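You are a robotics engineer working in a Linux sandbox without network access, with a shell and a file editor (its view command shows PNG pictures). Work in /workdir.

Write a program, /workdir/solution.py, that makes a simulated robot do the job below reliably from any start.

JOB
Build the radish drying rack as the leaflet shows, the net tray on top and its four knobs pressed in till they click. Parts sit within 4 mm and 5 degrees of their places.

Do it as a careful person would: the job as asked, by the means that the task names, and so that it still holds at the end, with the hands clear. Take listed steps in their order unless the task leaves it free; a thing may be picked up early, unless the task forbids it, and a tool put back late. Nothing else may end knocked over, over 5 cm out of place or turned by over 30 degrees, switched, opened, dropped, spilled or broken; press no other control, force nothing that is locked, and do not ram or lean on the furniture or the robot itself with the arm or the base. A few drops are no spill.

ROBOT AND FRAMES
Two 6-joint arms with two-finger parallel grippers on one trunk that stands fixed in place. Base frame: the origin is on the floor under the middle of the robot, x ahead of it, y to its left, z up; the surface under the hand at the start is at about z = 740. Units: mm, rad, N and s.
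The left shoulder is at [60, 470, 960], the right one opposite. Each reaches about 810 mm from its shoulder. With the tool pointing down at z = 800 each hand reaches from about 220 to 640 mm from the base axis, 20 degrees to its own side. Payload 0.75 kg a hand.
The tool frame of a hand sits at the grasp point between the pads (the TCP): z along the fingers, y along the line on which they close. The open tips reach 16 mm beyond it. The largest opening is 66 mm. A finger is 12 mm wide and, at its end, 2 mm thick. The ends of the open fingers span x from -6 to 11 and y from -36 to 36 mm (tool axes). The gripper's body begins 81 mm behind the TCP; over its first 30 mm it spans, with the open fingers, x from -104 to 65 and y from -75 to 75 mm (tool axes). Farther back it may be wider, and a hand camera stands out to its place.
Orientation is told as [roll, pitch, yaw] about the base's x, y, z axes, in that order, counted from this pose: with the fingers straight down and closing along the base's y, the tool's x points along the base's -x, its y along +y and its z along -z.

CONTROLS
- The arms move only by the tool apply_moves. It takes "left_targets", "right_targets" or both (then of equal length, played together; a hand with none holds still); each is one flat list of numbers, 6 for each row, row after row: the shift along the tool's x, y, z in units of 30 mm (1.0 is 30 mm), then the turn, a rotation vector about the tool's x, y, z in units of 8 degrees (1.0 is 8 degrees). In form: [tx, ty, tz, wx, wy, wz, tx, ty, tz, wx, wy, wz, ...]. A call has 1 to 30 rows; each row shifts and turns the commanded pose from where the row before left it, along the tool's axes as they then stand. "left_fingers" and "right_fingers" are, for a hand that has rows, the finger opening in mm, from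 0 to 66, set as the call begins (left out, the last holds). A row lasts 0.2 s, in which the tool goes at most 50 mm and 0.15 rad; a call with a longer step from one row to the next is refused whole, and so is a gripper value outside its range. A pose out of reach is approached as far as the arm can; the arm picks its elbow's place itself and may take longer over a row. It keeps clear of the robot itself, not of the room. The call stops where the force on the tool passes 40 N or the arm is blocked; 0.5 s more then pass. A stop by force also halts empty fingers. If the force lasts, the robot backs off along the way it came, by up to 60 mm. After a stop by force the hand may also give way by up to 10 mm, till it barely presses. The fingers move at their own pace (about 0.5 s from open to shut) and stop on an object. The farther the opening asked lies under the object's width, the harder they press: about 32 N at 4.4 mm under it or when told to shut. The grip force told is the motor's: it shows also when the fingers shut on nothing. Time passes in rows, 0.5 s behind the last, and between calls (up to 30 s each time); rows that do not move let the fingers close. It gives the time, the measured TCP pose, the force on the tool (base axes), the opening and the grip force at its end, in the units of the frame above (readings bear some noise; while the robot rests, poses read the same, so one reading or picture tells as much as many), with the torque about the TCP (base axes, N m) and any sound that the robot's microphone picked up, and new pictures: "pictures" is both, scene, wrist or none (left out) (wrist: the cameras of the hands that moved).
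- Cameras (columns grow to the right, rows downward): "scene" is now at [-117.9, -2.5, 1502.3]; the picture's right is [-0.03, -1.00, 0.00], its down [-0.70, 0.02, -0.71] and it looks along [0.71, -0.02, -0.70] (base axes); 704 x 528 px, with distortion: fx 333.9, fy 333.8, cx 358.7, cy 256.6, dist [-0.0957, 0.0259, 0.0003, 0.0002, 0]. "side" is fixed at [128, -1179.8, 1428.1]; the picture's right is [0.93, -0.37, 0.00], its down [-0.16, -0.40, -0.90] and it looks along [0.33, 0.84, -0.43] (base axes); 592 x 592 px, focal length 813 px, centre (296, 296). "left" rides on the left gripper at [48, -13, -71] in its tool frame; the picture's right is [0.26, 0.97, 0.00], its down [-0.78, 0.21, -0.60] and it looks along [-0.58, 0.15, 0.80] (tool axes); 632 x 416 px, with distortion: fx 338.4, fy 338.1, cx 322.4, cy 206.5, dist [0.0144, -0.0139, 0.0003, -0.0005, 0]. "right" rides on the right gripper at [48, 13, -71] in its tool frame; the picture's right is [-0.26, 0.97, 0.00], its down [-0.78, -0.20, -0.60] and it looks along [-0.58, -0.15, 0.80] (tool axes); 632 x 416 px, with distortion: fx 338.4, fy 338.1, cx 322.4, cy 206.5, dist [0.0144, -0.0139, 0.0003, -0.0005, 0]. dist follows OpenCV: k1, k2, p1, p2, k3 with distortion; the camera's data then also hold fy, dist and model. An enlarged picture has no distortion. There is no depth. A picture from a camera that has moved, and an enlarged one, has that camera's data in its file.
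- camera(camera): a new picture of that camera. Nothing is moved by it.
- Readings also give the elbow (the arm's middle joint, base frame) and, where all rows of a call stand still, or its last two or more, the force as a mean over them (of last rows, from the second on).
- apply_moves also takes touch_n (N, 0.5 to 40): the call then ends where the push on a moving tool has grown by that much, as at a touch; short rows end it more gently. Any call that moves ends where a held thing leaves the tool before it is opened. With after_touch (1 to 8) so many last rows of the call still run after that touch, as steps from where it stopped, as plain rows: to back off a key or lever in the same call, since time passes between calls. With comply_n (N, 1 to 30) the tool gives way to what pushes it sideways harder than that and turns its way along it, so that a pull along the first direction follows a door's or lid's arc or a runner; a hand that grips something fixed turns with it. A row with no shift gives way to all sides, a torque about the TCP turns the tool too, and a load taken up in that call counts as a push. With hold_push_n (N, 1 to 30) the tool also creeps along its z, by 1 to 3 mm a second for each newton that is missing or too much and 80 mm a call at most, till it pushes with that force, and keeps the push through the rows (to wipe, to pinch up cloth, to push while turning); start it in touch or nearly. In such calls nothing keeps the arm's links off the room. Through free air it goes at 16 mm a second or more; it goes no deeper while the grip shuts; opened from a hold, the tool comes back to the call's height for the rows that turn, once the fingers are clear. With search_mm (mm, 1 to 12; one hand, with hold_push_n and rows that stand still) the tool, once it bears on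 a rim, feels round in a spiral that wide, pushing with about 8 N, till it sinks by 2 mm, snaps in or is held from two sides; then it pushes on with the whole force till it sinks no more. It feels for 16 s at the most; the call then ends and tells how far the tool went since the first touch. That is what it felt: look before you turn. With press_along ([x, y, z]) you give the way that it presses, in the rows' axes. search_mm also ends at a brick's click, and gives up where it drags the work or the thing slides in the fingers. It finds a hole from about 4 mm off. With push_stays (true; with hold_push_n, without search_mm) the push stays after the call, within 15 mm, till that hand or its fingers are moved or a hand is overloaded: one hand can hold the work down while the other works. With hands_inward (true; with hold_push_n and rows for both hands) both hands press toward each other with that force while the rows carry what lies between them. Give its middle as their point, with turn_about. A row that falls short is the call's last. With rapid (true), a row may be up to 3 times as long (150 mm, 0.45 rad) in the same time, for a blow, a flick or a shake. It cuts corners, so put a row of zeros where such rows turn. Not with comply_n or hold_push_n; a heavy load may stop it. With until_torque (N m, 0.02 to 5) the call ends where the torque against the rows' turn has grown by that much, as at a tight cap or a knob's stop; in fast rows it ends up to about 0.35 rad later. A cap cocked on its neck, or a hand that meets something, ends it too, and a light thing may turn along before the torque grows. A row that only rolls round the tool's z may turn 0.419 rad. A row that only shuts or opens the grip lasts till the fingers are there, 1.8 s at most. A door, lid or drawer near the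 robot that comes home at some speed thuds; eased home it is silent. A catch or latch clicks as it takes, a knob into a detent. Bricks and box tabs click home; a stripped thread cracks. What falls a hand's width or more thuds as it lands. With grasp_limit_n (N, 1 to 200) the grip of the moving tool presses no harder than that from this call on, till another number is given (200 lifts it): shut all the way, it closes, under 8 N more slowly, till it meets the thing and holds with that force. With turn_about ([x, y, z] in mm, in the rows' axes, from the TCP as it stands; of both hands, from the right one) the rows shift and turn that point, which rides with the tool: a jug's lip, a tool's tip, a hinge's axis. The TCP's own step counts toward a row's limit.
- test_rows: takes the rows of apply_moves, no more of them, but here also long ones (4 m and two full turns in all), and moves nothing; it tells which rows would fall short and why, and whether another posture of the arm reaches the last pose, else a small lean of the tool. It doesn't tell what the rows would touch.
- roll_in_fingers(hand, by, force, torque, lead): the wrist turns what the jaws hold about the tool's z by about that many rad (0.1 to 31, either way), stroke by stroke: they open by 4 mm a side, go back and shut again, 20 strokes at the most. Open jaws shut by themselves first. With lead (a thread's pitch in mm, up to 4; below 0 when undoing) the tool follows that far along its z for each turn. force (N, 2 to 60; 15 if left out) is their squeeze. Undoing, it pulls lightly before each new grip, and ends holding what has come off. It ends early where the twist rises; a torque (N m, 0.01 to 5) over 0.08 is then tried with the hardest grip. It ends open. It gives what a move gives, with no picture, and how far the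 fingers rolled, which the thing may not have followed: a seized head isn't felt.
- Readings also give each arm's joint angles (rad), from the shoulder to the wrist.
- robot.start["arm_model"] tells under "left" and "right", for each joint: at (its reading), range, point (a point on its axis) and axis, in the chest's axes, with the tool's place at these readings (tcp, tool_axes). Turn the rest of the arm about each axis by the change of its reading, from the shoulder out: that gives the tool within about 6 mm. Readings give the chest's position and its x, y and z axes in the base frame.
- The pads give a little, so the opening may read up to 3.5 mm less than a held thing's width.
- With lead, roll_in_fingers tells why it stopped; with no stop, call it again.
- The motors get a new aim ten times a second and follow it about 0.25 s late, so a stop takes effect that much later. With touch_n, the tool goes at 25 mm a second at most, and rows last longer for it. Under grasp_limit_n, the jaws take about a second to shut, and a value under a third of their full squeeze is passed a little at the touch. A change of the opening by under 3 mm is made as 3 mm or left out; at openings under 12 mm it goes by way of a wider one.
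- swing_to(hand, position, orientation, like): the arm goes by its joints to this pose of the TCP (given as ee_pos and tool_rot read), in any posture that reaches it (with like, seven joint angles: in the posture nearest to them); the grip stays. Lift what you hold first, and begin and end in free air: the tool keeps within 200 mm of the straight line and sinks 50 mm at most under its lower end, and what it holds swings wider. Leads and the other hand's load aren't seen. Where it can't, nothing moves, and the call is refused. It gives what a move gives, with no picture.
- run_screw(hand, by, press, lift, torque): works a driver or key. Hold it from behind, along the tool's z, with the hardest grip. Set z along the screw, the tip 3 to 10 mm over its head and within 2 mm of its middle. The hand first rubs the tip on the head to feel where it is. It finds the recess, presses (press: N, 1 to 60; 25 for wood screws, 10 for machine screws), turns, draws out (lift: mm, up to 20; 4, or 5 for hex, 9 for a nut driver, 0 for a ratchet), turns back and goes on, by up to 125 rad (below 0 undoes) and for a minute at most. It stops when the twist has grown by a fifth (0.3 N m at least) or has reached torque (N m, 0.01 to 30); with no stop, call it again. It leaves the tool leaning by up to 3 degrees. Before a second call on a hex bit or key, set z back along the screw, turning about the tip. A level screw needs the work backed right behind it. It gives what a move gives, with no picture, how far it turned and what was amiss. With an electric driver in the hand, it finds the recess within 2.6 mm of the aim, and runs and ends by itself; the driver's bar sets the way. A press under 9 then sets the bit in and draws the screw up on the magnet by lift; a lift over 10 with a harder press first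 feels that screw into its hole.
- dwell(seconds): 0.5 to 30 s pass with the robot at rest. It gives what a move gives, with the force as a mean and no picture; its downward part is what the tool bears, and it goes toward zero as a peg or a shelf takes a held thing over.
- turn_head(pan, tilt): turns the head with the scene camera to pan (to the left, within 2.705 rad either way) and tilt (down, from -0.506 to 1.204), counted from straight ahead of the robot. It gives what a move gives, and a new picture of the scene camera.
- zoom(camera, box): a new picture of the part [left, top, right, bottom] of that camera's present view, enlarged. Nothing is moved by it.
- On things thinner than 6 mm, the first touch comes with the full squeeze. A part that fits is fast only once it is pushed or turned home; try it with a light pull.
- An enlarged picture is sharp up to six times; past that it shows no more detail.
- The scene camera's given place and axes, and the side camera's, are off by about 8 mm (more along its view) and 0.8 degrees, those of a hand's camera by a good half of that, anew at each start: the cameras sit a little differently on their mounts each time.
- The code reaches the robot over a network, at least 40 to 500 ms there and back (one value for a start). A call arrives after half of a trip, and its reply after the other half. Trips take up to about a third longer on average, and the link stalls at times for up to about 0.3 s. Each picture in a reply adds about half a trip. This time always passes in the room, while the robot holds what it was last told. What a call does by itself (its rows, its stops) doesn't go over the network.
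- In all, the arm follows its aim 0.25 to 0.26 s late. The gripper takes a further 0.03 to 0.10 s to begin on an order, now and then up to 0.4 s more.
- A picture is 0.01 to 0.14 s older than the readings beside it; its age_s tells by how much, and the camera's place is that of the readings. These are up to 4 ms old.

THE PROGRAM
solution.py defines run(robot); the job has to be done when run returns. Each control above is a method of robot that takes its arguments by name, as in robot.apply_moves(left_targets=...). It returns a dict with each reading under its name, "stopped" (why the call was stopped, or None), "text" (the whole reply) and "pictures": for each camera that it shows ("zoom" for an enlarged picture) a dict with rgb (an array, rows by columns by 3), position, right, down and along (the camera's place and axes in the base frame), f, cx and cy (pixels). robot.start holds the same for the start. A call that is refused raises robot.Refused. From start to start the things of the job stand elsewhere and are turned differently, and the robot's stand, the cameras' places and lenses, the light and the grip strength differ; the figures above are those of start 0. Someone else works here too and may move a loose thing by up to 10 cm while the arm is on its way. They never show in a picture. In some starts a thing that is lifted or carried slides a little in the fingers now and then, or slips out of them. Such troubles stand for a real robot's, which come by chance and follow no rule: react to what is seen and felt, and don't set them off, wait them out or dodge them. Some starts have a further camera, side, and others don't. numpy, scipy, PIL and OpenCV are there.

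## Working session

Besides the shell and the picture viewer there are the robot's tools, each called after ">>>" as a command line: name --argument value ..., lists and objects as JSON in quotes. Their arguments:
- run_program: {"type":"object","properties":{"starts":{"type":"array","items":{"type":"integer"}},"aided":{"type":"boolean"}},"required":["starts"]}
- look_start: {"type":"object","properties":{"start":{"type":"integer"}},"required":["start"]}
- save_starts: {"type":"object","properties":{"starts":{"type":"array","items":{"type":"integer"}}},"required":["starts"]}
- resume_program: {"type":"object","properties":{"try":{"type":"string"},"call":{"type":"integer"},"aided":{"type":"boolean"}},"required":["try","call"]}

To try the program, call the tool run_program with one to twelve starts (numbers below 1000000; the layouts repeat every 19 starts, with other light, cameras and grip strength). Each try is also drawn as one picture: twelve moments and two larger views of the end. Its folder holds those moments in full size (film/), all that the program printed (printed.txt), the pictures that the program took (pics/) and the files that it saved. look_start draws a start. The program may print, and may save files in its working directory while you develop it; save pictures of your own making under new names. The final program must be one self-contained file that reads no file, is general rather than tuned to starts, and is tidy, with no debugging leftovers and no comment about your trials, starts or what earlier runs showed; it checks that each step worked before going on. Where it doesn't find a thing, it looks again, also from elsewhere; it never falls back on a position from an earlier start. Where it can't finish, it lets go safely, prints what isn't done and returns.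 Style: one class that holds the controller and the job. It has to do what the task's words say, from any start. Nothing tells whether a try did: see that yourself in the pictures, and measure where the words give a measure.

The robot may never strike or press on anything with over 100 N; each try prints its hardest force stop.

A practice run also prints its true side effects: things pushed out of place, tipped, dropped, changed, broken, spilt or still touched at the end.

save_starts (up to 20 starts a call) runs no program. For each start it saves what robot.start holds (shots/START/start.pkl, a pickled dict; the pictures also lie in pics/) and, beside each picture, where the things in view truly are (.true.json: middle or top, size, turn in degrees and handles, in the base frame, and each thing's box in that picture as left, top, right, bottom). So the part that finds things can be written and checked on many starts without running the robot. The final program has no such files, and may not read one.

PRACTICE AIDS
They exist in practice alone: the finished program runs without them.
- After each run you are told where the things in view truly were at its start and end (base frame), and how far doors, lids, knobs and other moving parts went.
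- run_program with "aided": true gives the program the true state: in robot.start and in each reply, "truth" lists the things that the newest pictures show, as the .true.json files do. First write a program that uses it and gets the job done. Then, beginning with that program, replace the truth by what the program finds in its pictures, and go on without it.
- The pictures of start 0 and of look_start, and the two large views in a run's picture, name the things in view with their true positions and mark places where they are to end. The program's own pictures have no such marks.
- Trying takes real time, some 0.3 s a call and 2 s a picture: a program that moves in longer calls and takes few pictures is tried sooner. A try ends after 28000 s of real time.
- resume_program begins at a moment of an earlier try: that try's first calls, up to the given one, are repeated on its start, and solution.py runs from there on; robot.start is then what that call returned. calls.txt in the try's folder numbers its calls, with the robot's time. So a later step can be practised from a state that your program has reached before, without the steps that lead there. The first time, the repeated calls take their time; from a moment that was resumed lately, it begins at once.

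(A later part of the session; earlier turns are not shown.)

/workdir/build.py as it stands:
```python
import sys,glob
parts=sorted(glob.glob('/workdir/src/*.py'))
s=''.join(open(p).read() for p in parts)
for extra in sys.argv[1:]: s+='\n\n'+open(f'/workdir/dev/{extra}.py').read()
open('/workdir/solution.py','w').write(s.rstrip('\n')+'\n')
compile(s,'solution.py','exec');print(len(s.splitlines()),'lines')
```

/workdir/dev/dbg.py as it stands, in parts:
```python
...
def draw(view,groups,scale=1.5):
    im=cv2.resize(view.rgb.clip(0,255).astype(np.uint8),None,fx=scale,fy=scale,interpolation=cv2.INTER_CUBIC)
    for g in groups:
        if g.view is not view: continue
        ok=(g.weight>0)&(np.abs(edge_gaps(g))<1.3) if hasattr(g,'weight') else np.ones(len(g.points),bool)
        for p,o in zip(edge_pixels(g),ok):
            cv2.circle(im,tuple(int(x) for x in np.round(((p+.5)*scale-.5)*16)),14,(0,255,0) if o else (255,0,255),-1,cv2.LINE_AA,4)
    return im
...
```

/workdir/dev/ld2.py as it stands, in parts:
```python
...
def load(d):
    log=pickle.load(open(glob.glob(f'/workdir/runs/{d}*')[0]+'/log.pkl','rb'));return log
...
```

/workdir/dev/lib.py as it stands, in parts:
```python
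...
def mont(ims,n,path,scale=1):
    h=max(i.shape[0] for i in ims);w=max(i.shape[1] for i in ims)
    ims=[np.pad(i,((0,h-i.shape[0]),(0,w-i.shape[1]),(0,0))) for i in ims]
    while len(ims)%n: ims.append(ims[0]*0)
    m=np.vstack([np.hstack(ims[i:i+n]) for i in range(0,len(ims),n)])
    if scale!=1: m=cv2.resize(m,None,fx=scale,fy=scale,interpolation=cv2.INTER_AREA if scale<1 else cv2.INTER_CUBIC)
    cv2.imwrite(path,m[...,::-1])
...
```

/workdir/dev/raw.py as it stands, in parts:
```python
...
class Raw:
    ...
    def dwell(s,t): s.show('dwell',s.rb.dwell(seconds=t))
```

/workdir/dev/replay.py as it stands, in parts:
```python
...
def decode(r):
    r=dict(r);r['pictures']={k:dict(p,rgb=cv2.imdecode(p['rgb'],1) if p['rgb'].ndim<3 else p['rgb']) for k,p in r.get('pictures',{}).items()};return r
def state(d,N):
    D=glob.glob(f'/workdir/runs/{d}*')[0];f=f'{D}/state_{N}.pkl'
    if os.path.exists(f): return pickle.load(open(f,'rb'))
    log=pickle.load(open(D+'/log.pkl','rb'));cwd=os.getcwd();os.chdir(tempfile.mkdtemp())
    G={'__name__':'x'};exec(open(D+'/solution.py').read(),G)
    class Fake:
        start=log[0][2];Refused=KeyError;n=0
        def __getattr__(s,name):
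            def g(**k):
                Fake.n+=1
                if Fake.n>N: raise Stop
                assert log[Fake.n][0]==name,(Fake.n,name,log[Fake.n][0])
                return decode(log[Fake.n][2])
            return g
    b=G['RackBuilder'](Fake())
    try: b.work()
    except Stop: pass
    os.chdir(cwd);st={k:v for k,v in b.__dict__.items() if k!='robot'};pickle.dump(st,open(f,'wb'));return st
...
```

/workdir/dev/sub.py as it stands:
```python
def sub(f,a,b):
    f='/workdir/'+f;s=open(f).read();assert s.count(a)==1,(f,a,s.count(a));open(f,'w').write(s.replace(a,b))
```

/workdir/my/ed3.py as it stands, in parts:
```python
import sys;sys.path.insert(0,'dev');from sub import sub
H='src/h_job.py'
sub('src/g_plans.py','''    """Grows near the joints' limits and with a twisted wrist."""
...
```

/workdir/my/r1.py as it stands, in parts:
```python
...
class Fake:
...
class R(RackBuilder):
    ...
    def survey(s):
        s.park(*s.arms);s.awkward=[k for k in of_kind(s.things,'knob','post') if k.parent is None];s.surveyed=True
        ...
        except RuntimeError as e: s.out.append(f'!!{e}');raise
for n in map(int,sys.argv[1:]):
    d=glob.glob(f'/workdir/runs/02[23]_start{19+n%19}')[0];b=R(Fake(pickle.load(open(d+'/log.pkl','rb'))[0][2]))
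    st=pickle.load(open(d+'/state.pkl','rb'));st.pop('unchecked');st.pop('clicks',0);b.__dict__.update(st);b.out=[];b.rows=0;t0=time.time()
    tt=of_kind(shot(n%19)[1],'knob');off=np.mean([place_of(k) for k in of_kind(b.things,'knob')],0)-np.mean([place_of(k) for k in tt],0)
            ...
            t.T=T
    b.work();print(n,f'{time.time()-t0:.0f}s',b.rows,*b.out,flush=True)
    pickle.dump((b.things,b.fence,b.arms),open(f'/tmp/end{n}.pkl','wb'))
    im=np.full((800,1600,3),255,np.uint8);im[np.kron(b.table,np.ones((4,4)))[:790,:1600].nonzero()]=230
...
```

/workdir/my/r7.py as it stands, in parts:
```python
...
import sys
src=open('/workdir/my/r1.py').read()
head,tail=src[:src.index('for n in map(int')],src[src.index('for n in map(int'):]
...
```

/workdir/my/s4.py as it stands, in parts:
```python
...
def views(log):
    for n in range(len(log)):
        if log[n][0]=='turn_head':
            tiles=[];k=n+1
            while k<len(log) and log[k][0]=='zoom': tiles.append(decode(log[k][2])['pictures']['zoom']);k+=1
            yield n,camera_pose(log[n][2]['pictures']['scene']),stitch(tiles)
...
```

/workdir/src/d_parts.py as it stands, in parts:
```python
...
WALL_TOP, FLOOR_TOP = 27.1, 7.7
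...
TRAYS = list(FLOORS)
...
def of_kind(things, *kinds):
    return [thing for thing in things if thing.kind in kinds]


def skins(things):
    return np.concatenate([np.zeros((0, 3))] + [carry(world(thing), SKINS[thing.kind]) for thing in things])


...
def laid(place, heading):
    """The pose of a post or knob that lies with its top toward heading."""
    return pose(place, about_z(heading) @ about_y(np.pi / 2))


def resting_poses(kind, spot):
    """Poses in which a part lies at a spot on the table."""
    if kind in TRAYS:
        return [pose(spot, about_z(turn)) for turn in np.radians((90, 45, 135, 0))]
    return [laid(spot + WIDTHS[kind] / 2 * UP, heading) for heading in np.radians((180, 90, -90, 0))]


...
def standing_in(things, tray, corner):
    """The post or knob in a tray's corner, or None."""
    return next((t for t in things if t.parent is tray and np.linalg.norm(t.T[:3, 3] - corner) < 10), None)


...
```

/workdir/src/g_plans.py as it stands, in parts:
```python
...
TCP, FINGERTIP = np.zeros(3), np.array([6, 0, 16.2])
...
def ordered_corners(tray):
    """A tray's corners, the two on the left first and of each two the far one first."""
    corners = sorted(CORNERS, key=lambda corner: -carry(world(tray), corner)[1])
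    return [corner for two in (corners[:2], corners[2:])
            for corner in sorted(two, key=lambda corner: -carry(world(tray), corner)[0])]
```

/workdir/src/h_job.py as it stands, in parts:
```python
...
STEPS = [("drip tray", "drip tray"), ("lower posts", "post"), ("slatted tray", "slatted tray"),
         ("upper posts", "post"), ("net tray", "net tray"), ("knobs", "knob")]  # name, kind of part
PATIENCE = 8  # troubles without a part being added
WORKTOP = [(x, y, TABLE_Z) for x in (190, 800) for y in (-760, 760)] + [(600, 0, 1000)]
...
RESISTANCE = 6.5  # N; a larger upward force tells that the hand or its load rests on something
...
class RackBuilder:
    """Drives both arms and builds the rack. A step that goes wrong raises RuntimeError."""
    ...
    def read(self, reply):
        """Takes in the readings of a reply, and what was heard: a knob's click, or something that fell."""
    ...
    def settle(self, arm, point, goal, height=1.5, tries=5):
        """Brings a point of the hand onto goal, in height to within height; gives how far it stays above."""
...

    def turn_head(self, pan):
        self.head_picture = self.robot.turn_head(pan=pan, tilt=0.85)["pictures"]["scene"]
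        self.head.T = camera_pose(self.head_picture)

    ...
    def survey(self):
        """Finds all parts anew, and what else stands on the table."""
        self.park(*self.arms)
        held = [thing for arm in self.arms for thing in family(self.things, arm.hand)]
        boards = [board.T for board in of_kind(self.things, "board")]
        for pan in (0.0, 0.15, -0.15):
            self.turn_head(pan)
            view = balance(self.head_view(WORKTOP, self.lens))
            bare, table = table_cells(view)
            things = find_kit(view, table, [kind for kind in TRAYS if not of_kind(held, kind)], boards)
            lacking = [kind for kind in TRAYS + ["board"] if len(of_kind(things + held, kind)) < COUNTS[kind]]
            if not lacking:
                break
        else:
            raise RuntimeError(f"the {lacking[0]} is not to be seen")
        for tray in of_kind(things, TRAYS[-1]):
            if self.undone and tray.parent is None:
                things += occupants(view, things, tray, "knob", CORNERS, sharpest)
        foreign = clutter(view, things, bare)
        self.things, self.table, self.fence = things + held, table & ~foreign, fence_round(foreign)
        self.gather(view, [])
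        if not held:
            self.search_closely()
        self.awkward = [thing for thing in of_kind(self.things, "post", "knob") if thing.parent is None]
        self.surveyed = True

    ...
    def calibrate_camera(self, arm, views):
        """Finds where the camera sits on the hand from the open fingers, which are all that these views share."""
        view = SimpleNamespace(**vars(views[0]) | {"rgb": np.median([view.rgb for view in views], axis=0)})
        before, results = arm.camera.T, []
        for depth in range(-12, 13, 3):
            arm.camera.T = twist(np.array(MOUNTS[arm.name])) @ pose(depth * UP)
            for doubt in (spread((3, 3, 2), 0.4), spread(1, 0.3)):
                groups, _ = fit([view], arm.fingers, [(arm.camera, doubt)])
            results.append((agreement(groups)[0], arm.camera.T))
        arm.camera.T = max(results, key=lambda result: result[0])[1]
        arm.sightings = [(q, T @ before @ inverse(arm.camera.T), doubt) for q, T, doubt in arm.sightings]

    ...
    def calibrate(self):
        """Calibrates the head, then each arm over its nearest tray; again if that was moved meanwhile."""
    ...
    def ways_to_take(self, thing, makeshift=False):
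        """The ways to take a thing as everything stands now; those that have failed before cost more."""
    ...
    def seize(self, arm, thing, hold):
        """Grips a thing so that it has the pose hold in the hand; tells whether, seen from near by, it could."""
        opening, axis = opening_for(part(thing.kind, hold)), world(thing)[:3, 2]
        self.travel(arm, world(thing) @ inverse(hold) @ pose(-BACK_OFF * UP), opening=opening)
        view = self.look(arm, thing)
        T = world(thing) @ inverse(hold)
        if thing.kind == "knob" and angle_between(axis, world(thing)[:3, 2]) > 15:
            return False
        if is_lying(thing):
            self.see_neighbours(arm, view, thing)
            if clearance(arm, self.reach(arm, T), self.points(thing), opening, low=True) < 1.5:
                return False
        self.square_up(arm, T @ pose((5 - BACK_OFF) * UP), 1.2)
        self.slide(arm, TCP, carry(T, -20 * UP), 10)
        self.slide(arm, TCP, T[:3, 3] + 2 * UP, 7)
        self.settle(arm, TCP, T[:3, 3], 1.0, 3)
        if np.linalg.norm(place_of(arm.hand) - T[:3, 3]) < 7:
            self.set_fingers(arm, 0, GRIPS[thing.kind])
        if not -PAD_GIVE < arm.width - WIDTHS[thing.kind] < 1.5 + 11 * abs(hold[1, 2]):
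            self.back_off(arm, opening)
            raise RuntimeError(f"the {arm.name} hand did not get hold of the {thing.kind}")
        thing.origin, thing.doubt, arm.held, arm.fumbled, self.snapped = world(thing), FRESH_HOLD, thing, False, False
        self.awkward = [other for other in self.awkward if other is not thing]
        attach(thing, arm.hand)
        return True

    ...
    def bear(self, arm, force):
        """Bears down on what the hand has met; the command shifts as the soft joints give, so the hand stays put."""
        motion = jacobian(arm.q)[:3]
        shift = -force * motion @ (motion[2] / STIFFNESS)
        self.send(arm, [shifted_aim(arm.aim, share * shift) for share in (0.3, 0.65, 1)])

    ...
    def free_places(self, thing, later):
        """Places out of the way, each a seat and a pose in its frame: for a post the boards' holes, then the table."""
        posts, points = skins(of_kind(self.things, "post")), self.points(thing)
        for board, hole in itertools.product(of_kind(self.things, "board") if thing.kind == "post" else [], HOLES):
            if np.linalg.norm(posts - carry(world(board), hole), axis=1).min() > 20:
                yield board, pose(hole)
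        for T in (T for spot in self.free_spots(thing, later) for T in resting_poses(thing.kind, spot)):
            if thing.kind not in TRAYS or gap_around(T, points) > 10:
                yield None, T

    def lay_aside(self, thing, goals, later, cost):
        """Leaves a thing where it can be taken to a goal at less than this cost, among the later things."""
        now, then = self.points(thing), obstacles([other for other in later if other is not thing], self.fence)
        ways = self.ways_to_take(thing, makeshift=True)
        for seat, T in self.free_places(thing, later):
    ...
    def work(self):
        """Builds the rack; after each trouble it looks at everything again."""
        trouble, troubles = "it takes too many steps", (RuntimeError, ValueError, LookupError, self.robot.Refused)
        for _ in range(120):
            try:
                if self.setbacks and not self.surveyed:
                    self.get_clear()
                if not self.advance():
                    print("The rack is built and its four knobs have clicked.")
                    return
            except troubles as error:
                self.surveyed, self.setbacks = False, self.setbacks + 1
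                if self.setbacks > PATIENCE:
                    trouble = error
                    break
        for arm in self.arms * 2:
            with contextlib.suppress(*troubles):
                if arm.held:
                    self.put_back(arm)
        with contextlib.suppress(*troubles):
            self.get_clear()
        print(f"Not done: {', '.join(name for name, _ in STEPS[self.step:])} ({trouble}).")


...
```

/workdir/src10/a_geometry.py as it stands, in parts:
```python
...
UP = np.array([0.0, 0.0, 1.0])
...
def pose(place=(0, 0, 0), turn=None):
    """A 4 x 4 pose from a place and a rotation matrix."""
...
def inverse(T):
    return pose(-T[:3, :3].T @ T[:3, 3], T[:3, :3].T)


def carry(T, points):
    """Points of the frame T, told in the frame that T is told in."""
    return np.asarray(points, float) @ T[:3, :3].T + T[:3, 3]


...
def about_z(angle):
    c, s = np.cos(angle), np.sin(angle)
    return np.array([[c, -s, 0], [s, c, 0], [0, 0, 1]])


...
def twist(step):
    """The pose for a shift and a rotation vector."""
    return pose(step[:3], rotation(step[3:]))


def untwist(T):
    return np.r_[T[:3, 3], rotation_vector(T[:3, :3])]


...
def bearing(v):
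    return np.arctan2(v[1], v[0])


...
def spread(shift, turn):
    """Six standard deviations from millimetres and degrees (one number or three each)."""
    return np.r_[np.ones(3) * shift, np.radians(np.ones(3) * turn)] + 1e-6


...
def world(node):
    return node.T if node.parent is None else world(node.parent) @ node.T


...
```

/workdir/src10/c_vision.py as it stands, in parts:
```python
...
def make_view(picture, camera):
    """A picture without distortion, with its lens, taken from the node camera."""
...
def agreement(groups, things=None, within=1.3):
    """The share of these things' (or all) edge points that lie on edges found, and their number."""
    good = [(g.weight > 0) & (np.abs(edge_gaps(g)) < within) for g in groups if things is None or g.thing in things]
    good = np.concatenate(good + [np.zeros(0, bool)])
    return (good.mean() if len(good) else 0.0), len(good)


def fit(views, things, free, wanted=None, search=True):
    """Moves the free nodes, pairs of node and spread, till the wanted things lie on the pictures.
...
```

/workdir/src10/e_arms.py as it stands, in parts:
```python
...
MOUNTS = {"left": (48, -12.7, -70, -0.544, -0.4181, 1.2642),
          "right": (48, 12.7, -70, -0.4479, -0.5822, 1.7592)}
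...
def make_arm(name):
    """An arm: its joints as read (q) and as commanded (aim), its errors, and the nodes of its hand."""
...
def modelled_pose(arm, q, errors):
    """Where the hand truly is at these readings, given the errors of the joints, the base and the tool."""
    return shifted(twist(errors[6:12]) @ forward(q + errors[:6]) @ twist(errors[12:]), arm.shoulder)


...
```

```bash
cd /workdir && cat > my/t5.py <<'EOF'
import sys;sys.path.insert(0,'/workdir/dev')
import lib,replay
from lib import *
def views_of(D):
    f=D+'/mountviews.pkl'
    if os.path.exists(f): return pickle.load(open(f,'rb'))
    log=pickle.load(open(D+'/log.pkl','rb'));out={}
    for name in ('left','right'):
        ps=[(replay.decode(e[2])['pictures'][name],e[2][f'{name}_gripper_width']) for e in log[1:50] if name in e[2].get('pictures',{}) and e[2][f'{name}_gripper_width']>60][:7]
        if ps: out[name]=ps
    pickle.dump(out,open(f,'wb'));return out
def cal(name,ps,floor,depths,sides=(0,)):
    arm=make_arm(name);views=[make_view(p,arm.camera) for p,_ in ps]
    for side,f in zip((-1,1),arm.fingers): f.T=pose((0,side*ps[-1][1]/2,0))
    rgb=np.median([view.rgb for view in views], axis=0)
    if floor: rgb=np.maximum(rgb,np.percentile(rgb,floor,axis=(0,1)).astype(np.float32))
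    view = SimpleNamespace(**vars(views[0]) | {"rgb": rgb});res=[]
    for depth,s in itertools.product(depths,sides):
        arm.camera.T = twist(np.array(MOUNTS[arm.name])) @ pose((0,s,depth))
        for doubt in (spread((3, 3, 2), 0.4), spread(1, 0.3)):
            groups, _ = fit([view], arm.fingers, [(arm.camera, doubt)])
        res.append((agreement(groups)[0],untwist(inverse(twist(np.array(MOUNTS[arm.name])))@arm.camera.T)))
    a,e=max(res,key=lambda r:r[0]);return f'{a:.2f} {e[0]:5.1f}{e[1]:5.1f}{e[2]:6.1f}'
if __name__=='__main__':
  for D in sys.argv[1:]:
    for name,ps in views_of(D).items():
        t0=time.time();print(D[5:],name[0],cal(name,ps,0,range(-12,13,3)),'|',cal(name,ps,20,range(-18,19,3)),'|',cal(name,ps[:1],20,range(-18,19,3)),flush=True)
EOF
time python my/t5.py runs/091_start172 runs/091_start173 runs/091_start165; cat /tmp/st839.txt
```

```text
091_start172 l 0.91  -0.4  2.5  -3.6 | 0.75  -2.3  3.7 -10.4 | 0.68  -2.3  3.7 -10.3
091_start172 r 0.99   3.6  1.0  -6.0 | 0.99   3.6  0.9  -5.9 | 0.90   3.5  0.9  -5.9
091_start173 l 0.98   2.5  0.1  -2.5 | 0.98   2.5  0.1  -2.5 | 0.93   2.5  0.1  -2.5
091_start173 r 0.99  -2.9  0.3  -7.6 | 0.99  -2.9  0.3  -7.6 | 0.94  -2.8  0.3  -7.7
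091_start165 l 1.00  -2.9 -5.0  -3.9 | 1.00  -2.9 -5.0  -3.9 | 0.85  -3.0 -5.1  -3.8
091_start165 r 0.99  -2.4 -1.2  -0.0 | 0.99  -2.4 -1.2  -0.1 | 0.78  -2.4 -1.3   0.0
real	0m27.226s
user	0m25.659s
sys	0m0.285s
```

```bash
cd /workdir && cat > my/t6.py <<'EOF'
import sys;sys.path.insert(0,'/workdir/my')
from t5 import *
ps=views_of('runs/091_start172')['left'];print([w for _,w in ps])
name='left';arm=make_arm(name);views=[make_view(p,arm.camera) for p,_ in ps]
for side,f in zip((-1,1),arm.fingers): f.T=pose((0,side*ps[-1][1]/2,0))
rgb=np.median([view.rgb for view in views], axis=0);print(np.percentile(rgb,(5,15,20,25,30,50),axis=(0,1)).mean(1))
rgb=np.maximum(rgb,np.percentile(rgb,20,axis=(0,1)).astype(np.float32))
view = SimpleNamespace(**vars(views[0]) | {"rgb": rgb});res=[]
for depth,s,r in itertools.product((-15,-12,-9,-6),(0,4,8),(-1.5,0,1.5)):
    arm.camera.T = twist(np.array(MOUNTS[arm.name])) @ pose((0,s,depth),about_z(np.radians(r)))
    for doubt in (spread((3, 3, 2), 0.4), spread(1, 0.3)):
        groups, _ = fit([view], arm.fingers, [(arm.camera, doubt)])
    e=untwist(inverse(twist(np.array(MOUNTS[arm.name])))@arm.camera.T)
    res.append((agreement(groups)[0],(depth,s,r),e[:3].round(1),np.degrees(e[3:]).round(1),draw(view,groups,1.5)))
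res.sort(key=lambda r:-r[0])
for r in res[:8]: print(*r[:4])
mont([res[0][4]],1,'/workdir/my/v.png')
EOF
python my/t6.py; cat /tmp/st839.txt
```

```text
[66.0, 66.0, 66.0, 66.0, 66.0, 66.0, 66.0]
[15.71 23.98 27.03 32.44 54.4  92.49]
1.0 (-12, 0, -1.5) [ -3.2   4.3 -10.9] [-0.   0.1 -0.8]
1.0 (-12, 4, -1.5) [ -3.1   4.5 -11. ] [ 0.   0.  -0.8]
1.0 (-12, 8, -1.5) [ -3.1   4.6 -11. ] [ 0.1  0.  -0.8]
1.0 (-9, 0, -1.5) [ -3.2   4.1 -10.6] [-0.1  0.1 -0.9]
1.0 (-9, 4, -1.5) [ -3.2   4.3 -10.7] [ 0.   0.1 -0.8]
1.0 (-9, 8, -1.5) [ -3.2   4.5 -10.8] [ 0.1  0.1 -0.8]
0.8905109489051095 (-15, 0, -1.5) [ -2.7   4.4 -11.6] [-0.1 -0.2 -1. ]
0.8686131386861314 (-15, 4, -1.5) [ -2.7   4.6 -11.7] [ 0.  -0.2 -1. ]
```

```bash
cd /workdir && python - <<'EOF'
import sys
sys.path.insert(0,'dev')
from sub import sub
sub('src/h_job.py','''        view = SimpleNamespace(**vars(views[0]) | {"rgb": np.median([view.rgb for view in views], axis=0)})
        before, results = arm.camera.T, []
        for depth in range(-12, 13, 3):
            arm.camera.T = twist(np.array(MOUNTS[arm.name])) @ pose(depth * UP)
            for doubt in (spread((3, 3, 2), 0.4), spread(1, 0.3)):
                groups, _ = fit([view], arm.fingers, [(arm.camera, doubt)])
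            results.append((agreement(groups)[0], arm.camera.T))
''','''        shared = np.median([view.rgb for view in views], axis=0)
        darkest = np.percentile(shared, 20, axis=(0, 1)).astype(shared.dtype)  # hides the shading within the fingers
        view = SimpleNamespace(**vars(views[0]) | {"rgb": np.maximum(shared, darkest)})
        before, results = arm.camera.T, []
        for roll in np.radians((0, -1.5, 1.5)):
            for depth in range(-15, 16, 3):
                arm.camera.T = twist(np.array(MOUNTS[arm.name])) @ pose(depth * UP, about_z(roll))
                for doubt in (spread((3, 3, 2), 0.4), spread(1, 0.3)):
                    groups, _ = fit([view], arm.fingers, [(arm.camera, doubt)])
                results.append((agreement(groups)[0], arm.camera.T))
            if max(share for share, _ in results) > 0.96:
                break
''')
EOF
cat > my/t7.py <<'EOF'
import sys;sys.path.insert(0,'/workdir/my')
from t5 import *
def new(name,ps):
    arm=make_arm(name);views=[make_view(p,arm.camera) for p,_ in ps]
    for side,f in zip((-1,1),arm.fingers): f.T=pose((0,side*ps[-1][1]/2,0))
    RackBuilder.calibrate_camera(None,arm,views)
    view = SimpleNamespace(**vars(views[0]) | {"rgb": np.median([view.rgb for view in views], axis=0)})
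    e=untwist(inverse(twist(np.array(MOUNTS[arm.name])))@arm.camera.T)
    a=agreement(fit([view], arm.fingers, [(arm.camera, spread(.01,.01))],search=False)[0])[0]
    return f'{a:.2f} {e[0]:5.1f}{e[1]:5.1f}{e[2]:6.1f}',e
for D in sys.argv[1:]:
    for name,ps in views_of(D).items():
        o=cal(name,ps,0,range(-12,13,3));n,e=new(name,ps);n1,e1=new(name,ps[:1])
        flag=abs(float(o.split()[-1])-e[2])>0.7 or float(n[:4])<0.96 or abs(e1[2]-e[2])>1
        print('*' if flag else ' ',D[5:],name[0],o,'|',n,'|',n1,flush=True)
EOF
(timeout 500 python my/t7.py runs/091_start17[2-5] runs/085_start* runs/091_start16* > /tmp/a.txt; grep -c . /tmp/a.txt; grep '^\*' /tmp/a.txt); cat /tmp/st839.txt
```

```text
36
* 091_start172 l 0.91  -0.4  2.5  -3.6 | 1.00  -3.2  4.3 -10.9 | 0.88  -3.1  4.2 -10.8
```

```bash
cd /workdir && pkill -f "replay.state" ; cat > my/r10.py <<'EOF'
# the last knob lies on the wrong side: rehearsal on many layouts, from the ends of rehearsed builds
import sys
src=open('/workdir/my/r1.py').read();exec(src[:src.index('for n in map(int')])
for n in map(int,sys.argv[1:]):
    d=glob.glob(f'/workdir/runs/02[23]_start{19+n%19}')[0];start=pickle.load(open(d+'/log.pkl','rb'))[0][2]
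    for side in (1,-1):
        b=R(Fake(start));st=pickle.load(open(d+'/state.pkl','rb'));st.pop('unchecked');st.pop('clicks',0);b.__dict__.update(st)
        b.things,b.fence,b.arms=pickle.load(open(f'/tmp/end{n}.pkl','rb'));b.out=[];b.rows=0;b.calibrated=True;b.surveyed=False;t0=time.time()
        top=of_kind(b.things,TRAYS[-1])[0];corner=ordered_corners(top)[2 if side>0 else 0];k=standing_in(b.things,top,corner)
        b.clicked={0,1,2,3};b.site=world(of_kind(b.things,TRAYS[0])[0])
        k.parent=None;k.T=laid(np.array([430,520*side,751.6]),0.3);b.undone=True
        import io,contextlib
        o=io.StringIO()
        with contextlib.redirect_stdout(o): b.work()
        print(n,side,b.site[:2,3].round(),round(np.degrees(bearing(b.site[:,0]))%180),f'{time.time()-t0:.0f}s',*b.out[:6],'' if 'is built' in o.getvalue() else 'FAILED',flush=True)
EOF
ls /tmp/end*.pkl | wc -l; sed -i 's/^PATIENCE = 8/PATIENCE = 8/' src/h_job.py; sed -i 's/^for n in map/lib.PATIENCE=0\nfor n in map/' my/r10.py; sed -i "s/^lib.PATIENCE=0$/lib.PATIENCE=0/" my/r10.py
(timeout 550 python my/r10.py 1 0 2 3 4 5 6 7 8 9 > /tmp/a.txt 2>&1 & timeout 550 python my/r10.py 10 11 12 13 14 15 16 17 18 > /tmp/b.txt 2>&1; wait); cat /tmp/a.txt /tmp/b.txt
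```

```text
19
1 1 [560. -80.] 105 8s k@390,-140:L6.9 k:R3.1 
1 -1 [560. -80.] 105 2s k:R4.5 
0 1 [520.  85.] 75 2s k:L4.2 
0 -1 [520.  85.] 75 8s k@330,180:R7.1 k:L3.0 
2 1 [460. -35.] 90 13s k@310,-100:L6.7 k:R5.5 
2 -1 [460. -35.] 90 1s k:R4.0 
3 1 [480.  70.] 165 1s k:L3.9 
3 -1 [480.  70.] 165 13s k@290,-140:R0.8 k:L3.3 
4 1 [460.  25.] 90 3s k:L4.3 
4 -1 [460.  25.] 90 2s k:R5.4(9.7>13.4) 
5 1 [500.  25.] 90 2s k:L5.0 
5 -1 [500.  25.] 90 7s k@330,140:R6.9 k:L3.1 
6 1 [560. -35.] 105 7s k@390,-80:L2.2 k:R3.1 
6 -1 [560. -35.] 105 1s k:R7.3(9.2>13.3) 
7 1 [480.  25.] 90 3s k:L4.6 
7 -1 [480.  25.] 90 1s k:R5.2(9.6>13.3) 
8 1 [440.  70.] 90 5s k:L4.2 
8 -1 [440.  70.] 90 6s k@310,-180:R0.9 k:L5.8 !!there is no free way for the left arm FAILED
9 1 [520.  40.] 90 7s k@330,180:L0.8 k:R3.5 
9 -1 [520.  40.] 90 6s k@330,160:R6.9 k:L2.9 
10 1 [480. -50.] 105 9s k@330,-160:L6.9 k:R3.2 
10 -1 [480. -50.] 105 2s k:R4.2 
11 1 [ 480. -125.] 90 7s k@310,-160:L6.9 k:R3.2 
11 -1 [ 480. -125.] 90 1s k:R4.1 
12 1 [500.  25.] 75 1s k:L5.2 
12 -1 [500.  25.] 75 10s k@330,100:R3.1 k:L3.0 
13 1 [520. 220.] 90 3s k:L4.2 
13 -1 [520. 220.] 90 14s k@310,-140:R0.8 k:L3.1 
14 1 [500.  55.] 165 1s k:L4.4 
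14 -1 [500.  55.] 165 8s k@310,160:R7.2 k:L4.3 
15 1 [480. -80.] 105 11s k@310,180:L0.8 k:R3.3 
15 -1 [480. -80.] 105 2s k:R4.1 
16 1 [460. 115.] 60 3s k:L4.3 
16 -1 [460. 115.] 60 11s k@270,60:R5.6 k:L5.0 
17 1 [460. -35.] 90 11s k@310,-160:L2.4 k:R6.7 
17 -1 [460. -35.] 90 1s k:R4.1 
18 1 [481. -28.] 15 1s k:L5.4(9.6>13.3) 
18 -1 [481. -28.] 15 1s k:R4.3 
```

```bash
cd /workdir && sed -n 46,62p src/d_parts.py && python - <<'EOF'
import sys
sys.path.insert(0,'dev')
from sub import sub
sub('src/h_job.py','''        """Places out of the way, each a seat and a pose in its frame: for a post the boards' holes, then the table."""
''','''        """Places out of the way, each a seat and a pose in its frame: for a post the boards' holes, then the table.

        Last for a knob comes the floor of the net tray on the rack, where both arms can reach it.
        """
''')
sub('src/h_job.py','''                yield None, T

''','''                yield None, T
        if thing.kind == "knob" and STEPS[self.step][1] == "knob" and thing.parent is None:
            for T in resting_poses("knob", carry(world(of_kind(self.things, TRAYS[-1])[0]), FLOOR_TOP * UP)):
                yield None, T

''')
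EOF
cat > my/r11.py <<'EOF'
# the last knob lies on the wrong side, with the rack near the robot
import sys
src=open('/workdir/my/r1.py').read();exec(src[:src.index('for n in map(int')])
import io,contextlib
lib.PATIENCE=2
for n,x,y,a in ((1,441,-33,90),(1,440,20,75),(8,440,70,90),(4,430,0,90),(2,450,0,10)):
    d=glob.glob(f'/workdir/runs/02[23]_start{19+n%19}')[0];start=pickle.load(open(d+'/log.pkl','rb'))[0][2]
    for side in map(int,sys.argv[1:]):
        b=R(Fake(start));st=pickle.load(open(d+'/state.pkl','rb'));st.pop('unchecked');st.pop('clicks',0);b.__dict__.update(st)
        b.things,b.fence,b.arms=pickle.load(open(f'/tmp/end{n}.pkl','rb'));b.out=[];b.rows=0;b.calibrated=True;b.surveyed=False;t0=time.time()
        of_kind(b.things,TRAYS[0])[0].T=pose((x,y,740),about_z(np.radians(a)))
        top=of_kind(b.things,TRAYS[-1])[0];corner=ordered_corners(top)[2 if side>0 else 0];k=standing_in(b.things,top,corner)
        b.clicked={0,1,2,3};b.site=world(of_kind(b.things,TRAYS[0])[0])
        k.parent=None;k.T=laid(np.array([454,374*side,751.6]),0.0);b.undone=True
        o=io.StringIO()
        with contextlib.redirect_stdout(o): b.work()
        print(n,side,b.site[:2,3].round(),round(np.degrees(bearing(b.site[:,0]))%180),f'{time.time()-t0:.0f}s',*b.out[:6],'' if 'is built' in o.getvalue() else 'FAILED',flush=True)
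EOF
(timeout 550 python my/r11.py 1 > /tmp/a.txt 2>&1 & timeout 550 python my/r11.py -1 > /tmp/b.txt 2>&1; wait); cat /tmp/a.txt /tmp/b.txt
```

```text
def skin(form, pitch=7.0):
    """Points spread over a shape's edges and round faces."""
    points = [np.linspace(a, b, int(np.linalg.norm(b - a) / pitch) + 2) for a, b in [*form.lines, *form.details]]
    for x, y, r0, z0, r1, z1, _ in form.bands:
        for r, z in np.linspace((r0, z0), (r1, z1), int(abs(z1 - z0) / pitch) + 2):
            phi = np.linspace(0, 2 * np.pi, int(r) + 2)
            points.append(np.c_[x + r * np.cos(phi), y + r * np.sin(phi), np.full(len(phi), z)])
    points = np.concatenate(points)
    points = points[np.argsort(-points[:, 2], kind="stable")]
    return points[np.unique(np.round(points / 5), axis=0, return_index=True)[1]]


SHAPES = {kind: tray_shape(floor) for kind, floor in FLOORS.items()}
SHAPES.update({"post": post_shape(), "knob": knob_shape(), "board": board_shape()})
SKINS = {kind: skin(form) for kind, form in SHAPES.items()}
SKINS["board"] = np.r_[SKINS["board"], [(x, y, 16) for x in range(-135, 136, 9) for y in (-14, -7, 0, 7, 14)]]
BOXES = {kind: block(*zip(form.low, form.high), DARK) for kind, form in SHAPES.items()}
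1 1 [441. -33.] 90 2s k:L5.3 
1 1 [440.  20.] 75 2s k:L4.4 
8 1 [440.  70.] 90 4s k:L4.4 
4 1 [430.   0.] 90 1s k:L4.5 
2 1 [450.   0.] 10 1s k:L4.7 
1 -1 [441. -33.] 90 1s k:R5.1 
1 -1 [440.  20.] 75 2s k:R5.3 
8 -1 [440.  70.] 90 13s k@440,70:R6.9 k:L2.6 
4 -1 [430.   0.] 90 1s k:R4.3 
2 -1 [450.   0.] 10 1s k:R4.6 
```

```bash
cd /workdir && cat > my/r12.py <<'EOF'
import sys
src=open('/workdir/my/r1.py').read();exec(src[:src.index('for n in map(int')])
import replay
lib.PATIENCE=1
d='091_start172';D=f'/workdir/runs/{d}';log=pickle.load(open(D+'/log.pkl','rb'));st=replay.state(d,46);M=839
while log[M][0]!='turn_head': M-=1
class F2:
    start=log[0][2];n=M-1
    def __getattr__(s,name):
        def g(**k):
            F2.n+=1;return replay.decode(log[F2.n][2])
        return g
b0=RackBuilder(F2());b0.__dict__.update(st);b0.park=lambda *a:0;b0.search_closely=lambda:0;b0.survey()
b=R(Fake(log[0][2]));b.__dict__.update({k:v for k,v in b0.__dict__.items() if k not in('robot','park','search_closely')});b.out=[];b.rows=0;b.calibrated=True;b.clicked={0,1,2,3};b.undone=True
k=[t for t in of_kind(b.things,'knob') if t.parent is None][0];print(k.T.round(2))
pickle.dump({k:v for k,v in b.__dict__.items() if k!='robot'},open('/tmp/s172.pkl','wb'))
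ways=b.ways_to_take(k,True);print(len(ways),[(w.arm.name[0],round(w.cost,1)) for w in ways[:8]])
b.work();print(*b.out)
im=np.full((800,1600,3),255,np.uint8);im[np.kron(b.table,np.ones((4,4)))[:790,:1600].nonzero()]=230
for P,c in ((b.fence,(255,0,0)),(skins(b.things),(0,0,0))):
    for p in P: cv2.circle(im,(int(p[1]+800),int(p[0]-170)),1,c,-1)
cv2.imwrite(f'/workdir/my/v.png',cv2.resize(im[::-1,::-1],None,fx=.5,fy=.5,interpolation=cv2.INTER_AREA))
EOF
time python my/r12.py
```

```text
[[ -0.   -1.    0.  454.1]
 [  0.    0.    1.  373.6]
 [ -1.    0.    0.  751.6]
 [  0.    0.    0.    1. ]]
127 [('l', np.float64(0.5)), ('l', np.float64(0.5)), ('l', np.float64(0.5)), ('l', np.float64(0.6)), ('l', np.float64(0.6)), ('l', np.float64(0.6)), ('l', np.float64(0.6)), ('l', np.float64(0.6))]
The rack is built and its four knobs have clicked.
k@441,-33:L1.4 k:R2.7
real	1m28.031s
user	1m33.182s
sys	0m0.747s
```

```bash
cd /workdir && python - <<'EOF'
import sys
sys.path.insert(0,'dev')
from sub import sub
sub('src/h_job.py','''        self.settle(arm, TCP, T[:3, 3], 1.0, 3)
''','''        self.settle(arm, TCP, T[:3, 3], 1.0, 3)
        if arm.force[2] > RESISTANCE:  # fingertips that press on the table would not shut
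            self.bear(arm, -arm.force[2])
''')
EOF
ls dev; cat dev/dbg.py | head -50; grep -n "" runs/091_start172/calls.txt | sed -n '834,842p' | cut -c1-140
```

```text
base.py
c1.py
c2.py
cfg5.py
cfg6.py
d1.py
d2.py
d3.py
d4.py
dbg.py
drop.py
e1.py
e2.py
e3.py
e4.py
e5.py
e6.py
e7.py
e8.py
hist.py
j1.py
j2.py
j3.py
j4.py
jl.py
ld.py
ld2.py
lib.py
raw.py
rawlib.py
relook.py
replay.py
res.py
snap.py
sub.py
t1.py
t2.py
t3.py
t4.py
t5.py
t6.py
t7.py
t8.py
u1.py
vis.py
w.py
x1.py
x2.py
import pickle,time,traceback
np.set_printoptions(precision=1,suppress=True,linewidth=200)
def deg(x): return np.round(np.r_[x[:3],np.degrees(x[3:])],2)
class Log:
    def __init__(s,robot): s.robot=robot;s.log=[('start',{},robot.start)];s.start=robot.start;s.Refused=robot.Refused;s.truth=robot.start.get('truth');s.t=0
    def __getattr__(s,n):
        def f(**k):
            r=getattr(s.robot,n)(**k);s.log.append((n,k,r))
            if r.get('truth'): s.truth=r['truth']
            s.t=r.get('t',s.t)
            return r
        return f
    def save(s): pickle.dump(s.log,open('log.pkl','wb'))
LOG=open('dbg.txt','w')
def say(*a,**k):
    print(*a,*[f'{n}={np.round(v,2) if not isinstance(v,str) else v}' for n,v in k.items()],file=LOG,flush=True)
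def draw(view,groups,scale=1.5):
    im=cv2.resize(view.rgb.clip(0,255).astype(np.uint8),None,fx=scale,fy=scale,interpolation=cv2.INTER_CUBIC)
    for g in groups:
        if g.view is not view: continue
        ok=(g.weight>0)&(np.abs(edge_gaps(g))<1.3) if hasattr(g,'weight') else np.ones(len(g.points),bool)
        for p,o in zip(edge_pixels(g),ok):
            cv2.circle(im,tuple(int(x) for x in np.round(((p+.5)*scale-.5)*16)),14,(0,255,0) if o else (255,0,255),-1,cv2.LINE_AA,4)
    return im
def _note(self,tag,view=None,groups=(),**k):
    n=len(self.robot.log)-1
    say(f'[{n} {self.robot.t:.0f}s] {tag}',**k)
    if view is not None: cv2.imwrite(f'fit_{n:03d}_{tag.replace(" ","_")}.jpg',draw(view,groups)[...,::-1])
RackBuilder.note=_note
834:834 1546.6 s apply_moves
835:835 1551.9 s apply_moves
836:836 1553.0 s turn_head
837:837 1553.2 s zoom
838:838 1553.4 s zoom
839:839 1553.5 s zoom
840:840 1570.7 s turn_head
841:841 1570.8 s zoom
842:842 1571.0 s zoom
```

```bash
cd /workdir && cat dev/res.py; cat dev/snap.py | head -20
```

```text
class X(X):
    def load(s,name):
        s.__dict__.update(pickle.load(open(name if name[0]=='/' else f'/workdir/my/state_{name}.pkl','rb')))
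    def show(s,tag,r=None):
        T=s.robot.truth;r=s.robot.log[-1][2]
        print(tag,r['t'],[l for l in r['text'].split('\n') if 'heard' in l],[(*map(int,t['centre']),t['tilt']) for t in T if ('post' in t['name'] and t['centre'][2]!=785) or 'drip' in t['name']])
    def keep(s,tag):
        n=len(s.robot.log)-1;pickle.dump({k:v for k,v in s.__dict__.items() if k!='robot'},open(f'state_{n}.pkl','wb'));say('kept',tag,n)
import sys,pickle,os
run,N=sys.argv[1],int(sys.argv[2])
L=pickle.load(open(f'/workdir/runs/{run}/log.pkl','rb'))
os.makedirs('/workdir/my/tmp',exist_ok=True);os.chdir('/workdir/my/tmp')
G={};exec(open(f'/workdir/runs/{run}/solution.py').read(),G)
class Fake:
    n=0;start=L[0][2];Refused=Exception
    def __getattr__(s,name):
        def f(**k):
            Fake.n+=1;assert L[Fake.n][0]==name,(Fake.n,name);return L[Fake.n][2]
        return f
RB=G['RackBuilder']
def wrap(name):
    f=getattr(RB,name)
    def g(s,*a,**k):
        if Fake.n>=N:
            pickle.dump({k:v for k,v in s.__dict__.items() if k!='robot'},open(f'/workdir/my/state_{run}_{Fake.n}.pkl','wb'));print('saved',Fake.n);os._exit(0)
        return f(s,*a,**k)
    setattr(RB,name,g)
for n in ('slide','drive','send'): wrap(n)
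```

```bash
cd /workdir && cat > my/r13.py <<'EOF'
import sys;sys.path.insert(0,'/workdir/dev')
import lib,replay
from lib import *
D='/workdir/runs/091_start172';log=pickle.load(open(D+'/log.pkl','rb'))
class F2:
    start=log[0][2];n=0
    def __getattr__(s,name):
        def g(**k):
            F2.n+=1;assert log[F2.n][0]==name,(F2.n,name);return replay.decode(log[F2.n][2])
        return g
b=RackBuilder(F2());t0=time.time();b.calibrate();print(F2.n,time.time()-t0,[a.errors[6:9] for a in b.arms])
for arm in b.arms: print(np.abs([untwist(inverse(modelled_pose(arm,q,arm.errors))@T)[:3] for q,T,_ in arm.sightings]).max(0))
F2.n=835;b.park=lambda *a:0;b.search_closely=lambda:0;b.survey();b.clicked={0,1,2,3}
pickle.dump({k:v for k,v in b.__dict__.items() if k not in('robot','park','search_closely')},open('my/state_172.pkl','wb'))
EOF
python my/r13.py && cat > dev/h172.py <<'EOF'
class X(X):
    def work(s):
        s.load('172');s.read(s.robot.log[0][2] if 'left_ee_pos' in s.robot.log[0][2] else s.robot.dwell(seconds=0.5))
        for a in s.arms: a.aim=a.q.copy()
        super().work()
EOF
python build.py dbg w res h172
```

```text
46 59.209803104400635 [array([-7.88,  6.04,  2.24]), array([-3.7 ,  3.01,  1.32])]
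[0.68 0.19 0.37]
[0.39 0.28 0.31]
2384 lines
```

>>> resume_program --try "091_start172" --call 836 --aided true

```text
start 172: the program ran to its end; ended at 1714 s after 102 calls; force stops 0; side effects: none; picture: runs/092_start172/film.png
truly, at the start (base frame, mm): drip tray middle [592.0, -52.0, 756.0], turned 73.0 degrees; slatted tray middle [666.0, 328.0, 756.0], turned 61.0 degrees; net tray middle [526.0, -505.0, 756.0], turned -72.0 degrees; bamboo post middle [486.0, 127.0, 785.0], turned -90.0 degrees; bamboo post middle [486.0, -267.0, 785.0], turned -90.0 degrees; bamboo post middle [534.0, 127.0, 785.0], turned -90.0 degrees; bamboo post middle [534.0, -267.0, 785.0], turned -90.0 degrees; bamboo post middle [582.0, 127.0, 785.0], turned -90.0 degrees; bamboo post middle [582.0, -267.0, 785.0], turned -90.0 degrees; bamboo post middle [630.0, 127.0, 785.0], turned -90.0 degrees; bamboo post middle [630.0, -267.0, 785.0], turned -90.0 degrees; corner knob middle [365.0, -60.0, 752.0], turned -105.0 degrees; corner knob middle [461.0, -310.0, 752.0], turned 130.0 degrees; corner knob middle [443.0, 60.0, 752.0], turned -88.0 degrees; corner knob middle [426.0, -148.0, 752.0], turned 107.0 degrees; peg board middle [510.0, 127.0, 748.0], turned -90.0 degrees
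truly, at the end (base frame, mm): drip tray middle [443.0, -40.0, 756.0], turned 90.0 degrees; slatted tray middle [442.0, -39.0, 846.0], turned 90.0 degrees; net tray middle [443.0, -39.0, 936.0], turned -90.0 degrees; bamboo post middle [511.0, 70.0, 801.0], turned -62.0 degrees; bamboo post middle [510.0, -150.0, 801.0], turned -89.0 degrees; bamboo post middle [375.0, 71.0, 801.0], turned -105.0 degrees; bamboo post middle [374.0, -149.0, 801.0], turned -71.0 degrees; bamboo post middle [511.0, 70.0, 891.0], turned -90.0 degrees; bamboo post middle [510.0, -150.0, 891.0], turned -90.0 degrees; bamboo post middle [375.0, 71.0, 891.0], turned -107.0 degrees; bamboo post middle [374.0, -149.0, 891.0], turned -60.0 degrees; corner knob middle [511.0, 70.0, 957.0], turned 103.0 degrees; corner knob middle [375.0, 71.0, 957.0], turned -177.0 degrees; corner knob middle [374.0, -149.0, 957.0], turned -113.0 degrees; corner knob middle [510.0, -150.0, 957.0], turned -88.0 degrees
The rack is built and its four knobs have clicked.
103 calls 1714s cpu 19
```

```bash
cd /workdir; grep -E "MOVE|!!!|HEARD|NO ROOM|left OK|NOT SEATED|grip" runs/092_start172/dbg.txt | cut -c1-140; python build.py && awk 'length>120' solution.py | wc -l && python -m pyflakes solution.py 2>/dev/null | head; diff my/final_v1.py solution.py
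```

```text
[0 0s] MOVE knob 454.1 373.6 751.6 -> 441.0 -33.1 939.4 left cost 1.4 tilt-in-hand 90
[7 1577s]   grip 23.0
[28 1611s] MOVE knob 441.0 -36.5 941.3 -> 509.0 -143.1 954.3 right cost 2.7 tilt-in-hand 65
[38 1634s]   grip 23.0
[64 1666s]   grip 23.0
[85 1686s]   left OK 110.7 68.0 34.1 tilt 0.5
[89 1698s]   grip 0.0
[93 1702s] HEARD snap
2219 lines
0
507a508,509
> MIDDLES = {"post": POST_BODY / 2 * UP, "knob": 7.0 * UP}
> ON_PEG = pose((1.8, 0, 0.7), about_y(-0.44))  # takes a knob from lying level to resting on its rim and its peg
833a836,844
> def attitudes(kind, place):
>     """The poses in which a post or knob may rest with its middle at a place: the usual ones, and the rare ones."""
>     headings = np.radians(np.arange(90, 450 if kind == "knob" else 270, 20))
>     level = [laid(place, heading) @ pose(-MIDDLES[kind]) for heading in headings]
>     if kind == "post":
>         return level, []
>     return level + [pose(place + (KNOB_HEAD - KNOB_RADIUS) * UP, TOOL_DOWN)], [T @ ON_PEG for T in level]
> 
> 
836c847
<     materials, middle, least = ([RED], 7.0, 90) if kind == "knob" else (WOOD, POST_BODY / 2, 250)
---
>     materials, least = ([RED], 90) if kind == "knob" else (WOOD, 250)
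840c851
<         guesses = [[]]
---
>         usual, rare = [], []
845,851c856,861
<                 guesses += [[part(kind, laid(place, heading) @ pose((0, 0, -middle)))]
<                             for heading in np.radians(np.arange(90, 450 if kind == "knob" else 270, 20))]
<                 if kind == "knob":
<                     guesses.append([part(kind, pose(place + (KNOB_HEAD - radius) * UP, TOOL_DOWN))])
<         found = likeliest(view, things, guesses) if guesses[1:] else []
<         if found and borne_out(view, things, found):
<             return found
---
>                 for guesses, poses in zip((usual, rare), attitudes(kind, place)):
>                     guesses += [[part(kind, T)] for T in poses]
>         for guesses in filter(None, (usual, rare)):
>             found = likeliest(view, things, [[]] + guesses)
>             if found and borne_out(view, things, found):
>                 return found
1091c1101
< def route(arm, goal, points):
---
> def route(arm, goal, points, highest=360):
1098c1108
<     detours = sorted(itertools.product(range(0, 361, 40), (0, 70, 140)), key=lambda d: d[0] + 1.3 * d[1])
---
>     detours = sorted(itertools.product(range(0, int(highest) + 1, 40), (0, 70, 140)), key=lambda d: d[0] + 1.3 * d[1])
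1227a1238,1250
> def low_route(arm, T, points):
>     """The lowest path to a pose below and beside T that is turned like it; empty if none is lower than T."""
>     best, top = [], T[2, 3] - 50
>     for drop, aside, spin in itertools.product((150, 125, 100, 75), (70, 110, 160, 220), SPINS[::3]):
>         q = joints_for(arm, shifted(T, aside * spin[:3, 0] - drop * UP), 0.02) if T[2, 3] - drop < top else None
>         if q is not None and clearance(arm, q, points, arm.width, arm.held) > SAFE_GAP - 5:
>             path = route(arm, q, points, top - place_of(arm.hand)[2])
>             height = max((hand_pose(arm, q)[2, 3] for q in path or []), default=np.inf)
>             if height < top:
>                 best, top = path, height - 10
>     return best
> 
> 
1576c1599,1601
<         view = SimpleNamespace(**vars(views[0]) | {"rgb": np.median([view.rgb for view in views], axis=0)})
---
>         shared = np.median([view.rgb for view in views], axis=0)
>         darkest = np.percentile(shared, 20, axis=(0, 1)).astype(shared.dtype)  # hides the shading within the fingers
>         view = SimpleNamespace(**vars(views[0]) | {"rgb": np.maximum(shared, darkest)})
1578,1582c1603,1610
<         for depth in range(-12, 13, 3):
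<             arm.camera.T = twist(np.array(MOUNTS[arm.name])) @ pose(depth * UP)
<             for doubt in (spread((3, 3, 2), 0.4), spread(1, 0.3)):
<                 groups, _ = fit([view], arm.fingers, [(arm.camera, doubt)])
<             results.append((agreement(groups)[0], arm.camera.T))
---
>         for roll in np.radians((0, -1.5, 1.5)):
>             for depth in range(-15, 16, 3):
>                 arm.camera.T = twist(np.array(MOUNTS[arm.name])) @ pose(depth * UP, about_z(roll))
>                 for doubt in (spread((3, 3, 2), 0.4), spread(1, 0.3)):
>                     groups, _ = fit([view], arm.fingers, [(arm.camera, doubt)])
>                 results.append((agreement(groups)[0], arm.camera.T))
>             if max(share for share, _ in results) > 0.96:
>                 break
1648a1677,1678
>         elif target.kind == "knob" and target.parent is None:
>             self.see_attitude(arm, views[0], target)
1671c1701
<         flat, middle, results = post.T, pose(POST_BODY / 2 * UP), []
---
>         flat, middle, results = post.T, pose(MIDDLES["post"]), []
1678a1709,1719
>     def see_attitude(self, arm, view, knob):
>         """Sees what the head can hardly tell: where a loose knob's peg points, and whether it rests on it."""
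>         results = [(0.6, knob.T)]
>         for T in itertools.chain([knob.T], *attitudes("knob", carry(knob.T, MIDDLES["knob"]))):
>             knob.T = T
>             groups, _ = fit([view], self.things + arm.fingers, [(knob, leeway(knob, 5, 2))], wanted=[knob])
>             results.append((agreement(groups)[0], knob.T))
>             if results[1][0] > 0.7:
>                 break
>         knob.T = max(results, key=lambda result: result[0])[1]
> 
1713,1714c1754,1755
<         """Grips a thing so that it has the pose hold in the hand; tells whether, seen from near by, there was room."""
<         opening = opening_for(part(thing.kind, hold))
---
>         """Grips a thing so that it has the pose hold in the hand; tells whether, seen from near by, it could."""
>         opening, axis = opening_for(part(thing.kind, hold)), world(thing)[:3, 2]
1717a1759,1760
>         if thing.kind == "knob" and angle_between(axis, world(thing)[:3, 2]) > 15:
>             return False
1725a1769,1770
>         if arm.force[2] > RESISTANCE:  # fingertips that press on the table would not shut
>             self.bear(arm, -arm.force[2])
1839c1884,1888
<             self.travel(arm, vantage(arm, T, points))
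---
>             above = vantage(arm, T, points)
>             approach = low_route(arm, above, points) if thing.kind == "knob" and not attempt else []
>             if approach:
>                 self.drive(arm, approach)
>             self.travel(arm, above)
1958c2007,2010
<         """Places out of the way, each a seat and a pose in its frame: for a post the boards' holes, then the table."""
---
>         """Places out of the way, each a seat and a pose in its frame: for a post the boards' holes, then the table.
> 
>         Last for a knob comes the floor of the net tray on the rack, where both arms can reach it.
>         """
1964a2017,2019
>                 yield None, T
>         if thing.kind == "knob" and STEPS[self.step][1] == "knob" and thing.parent is None:
>             for T in resting_poses("knob", carry(world(of_kind(self.things, TRAYS[-1])[0]), FLOOR_TOP * UP)):
```

```bash
cd /workdir && cp solution.py my/final_v2.py && md5sum solution.py && grep -c "truth\|open(" solution.py; python -c "import ast;ast.parse(open('solution.py').read());print('ok')"
```

```text
925a69ede572372a43cb4bdca3c1bde1  solution.py
0
ok
```

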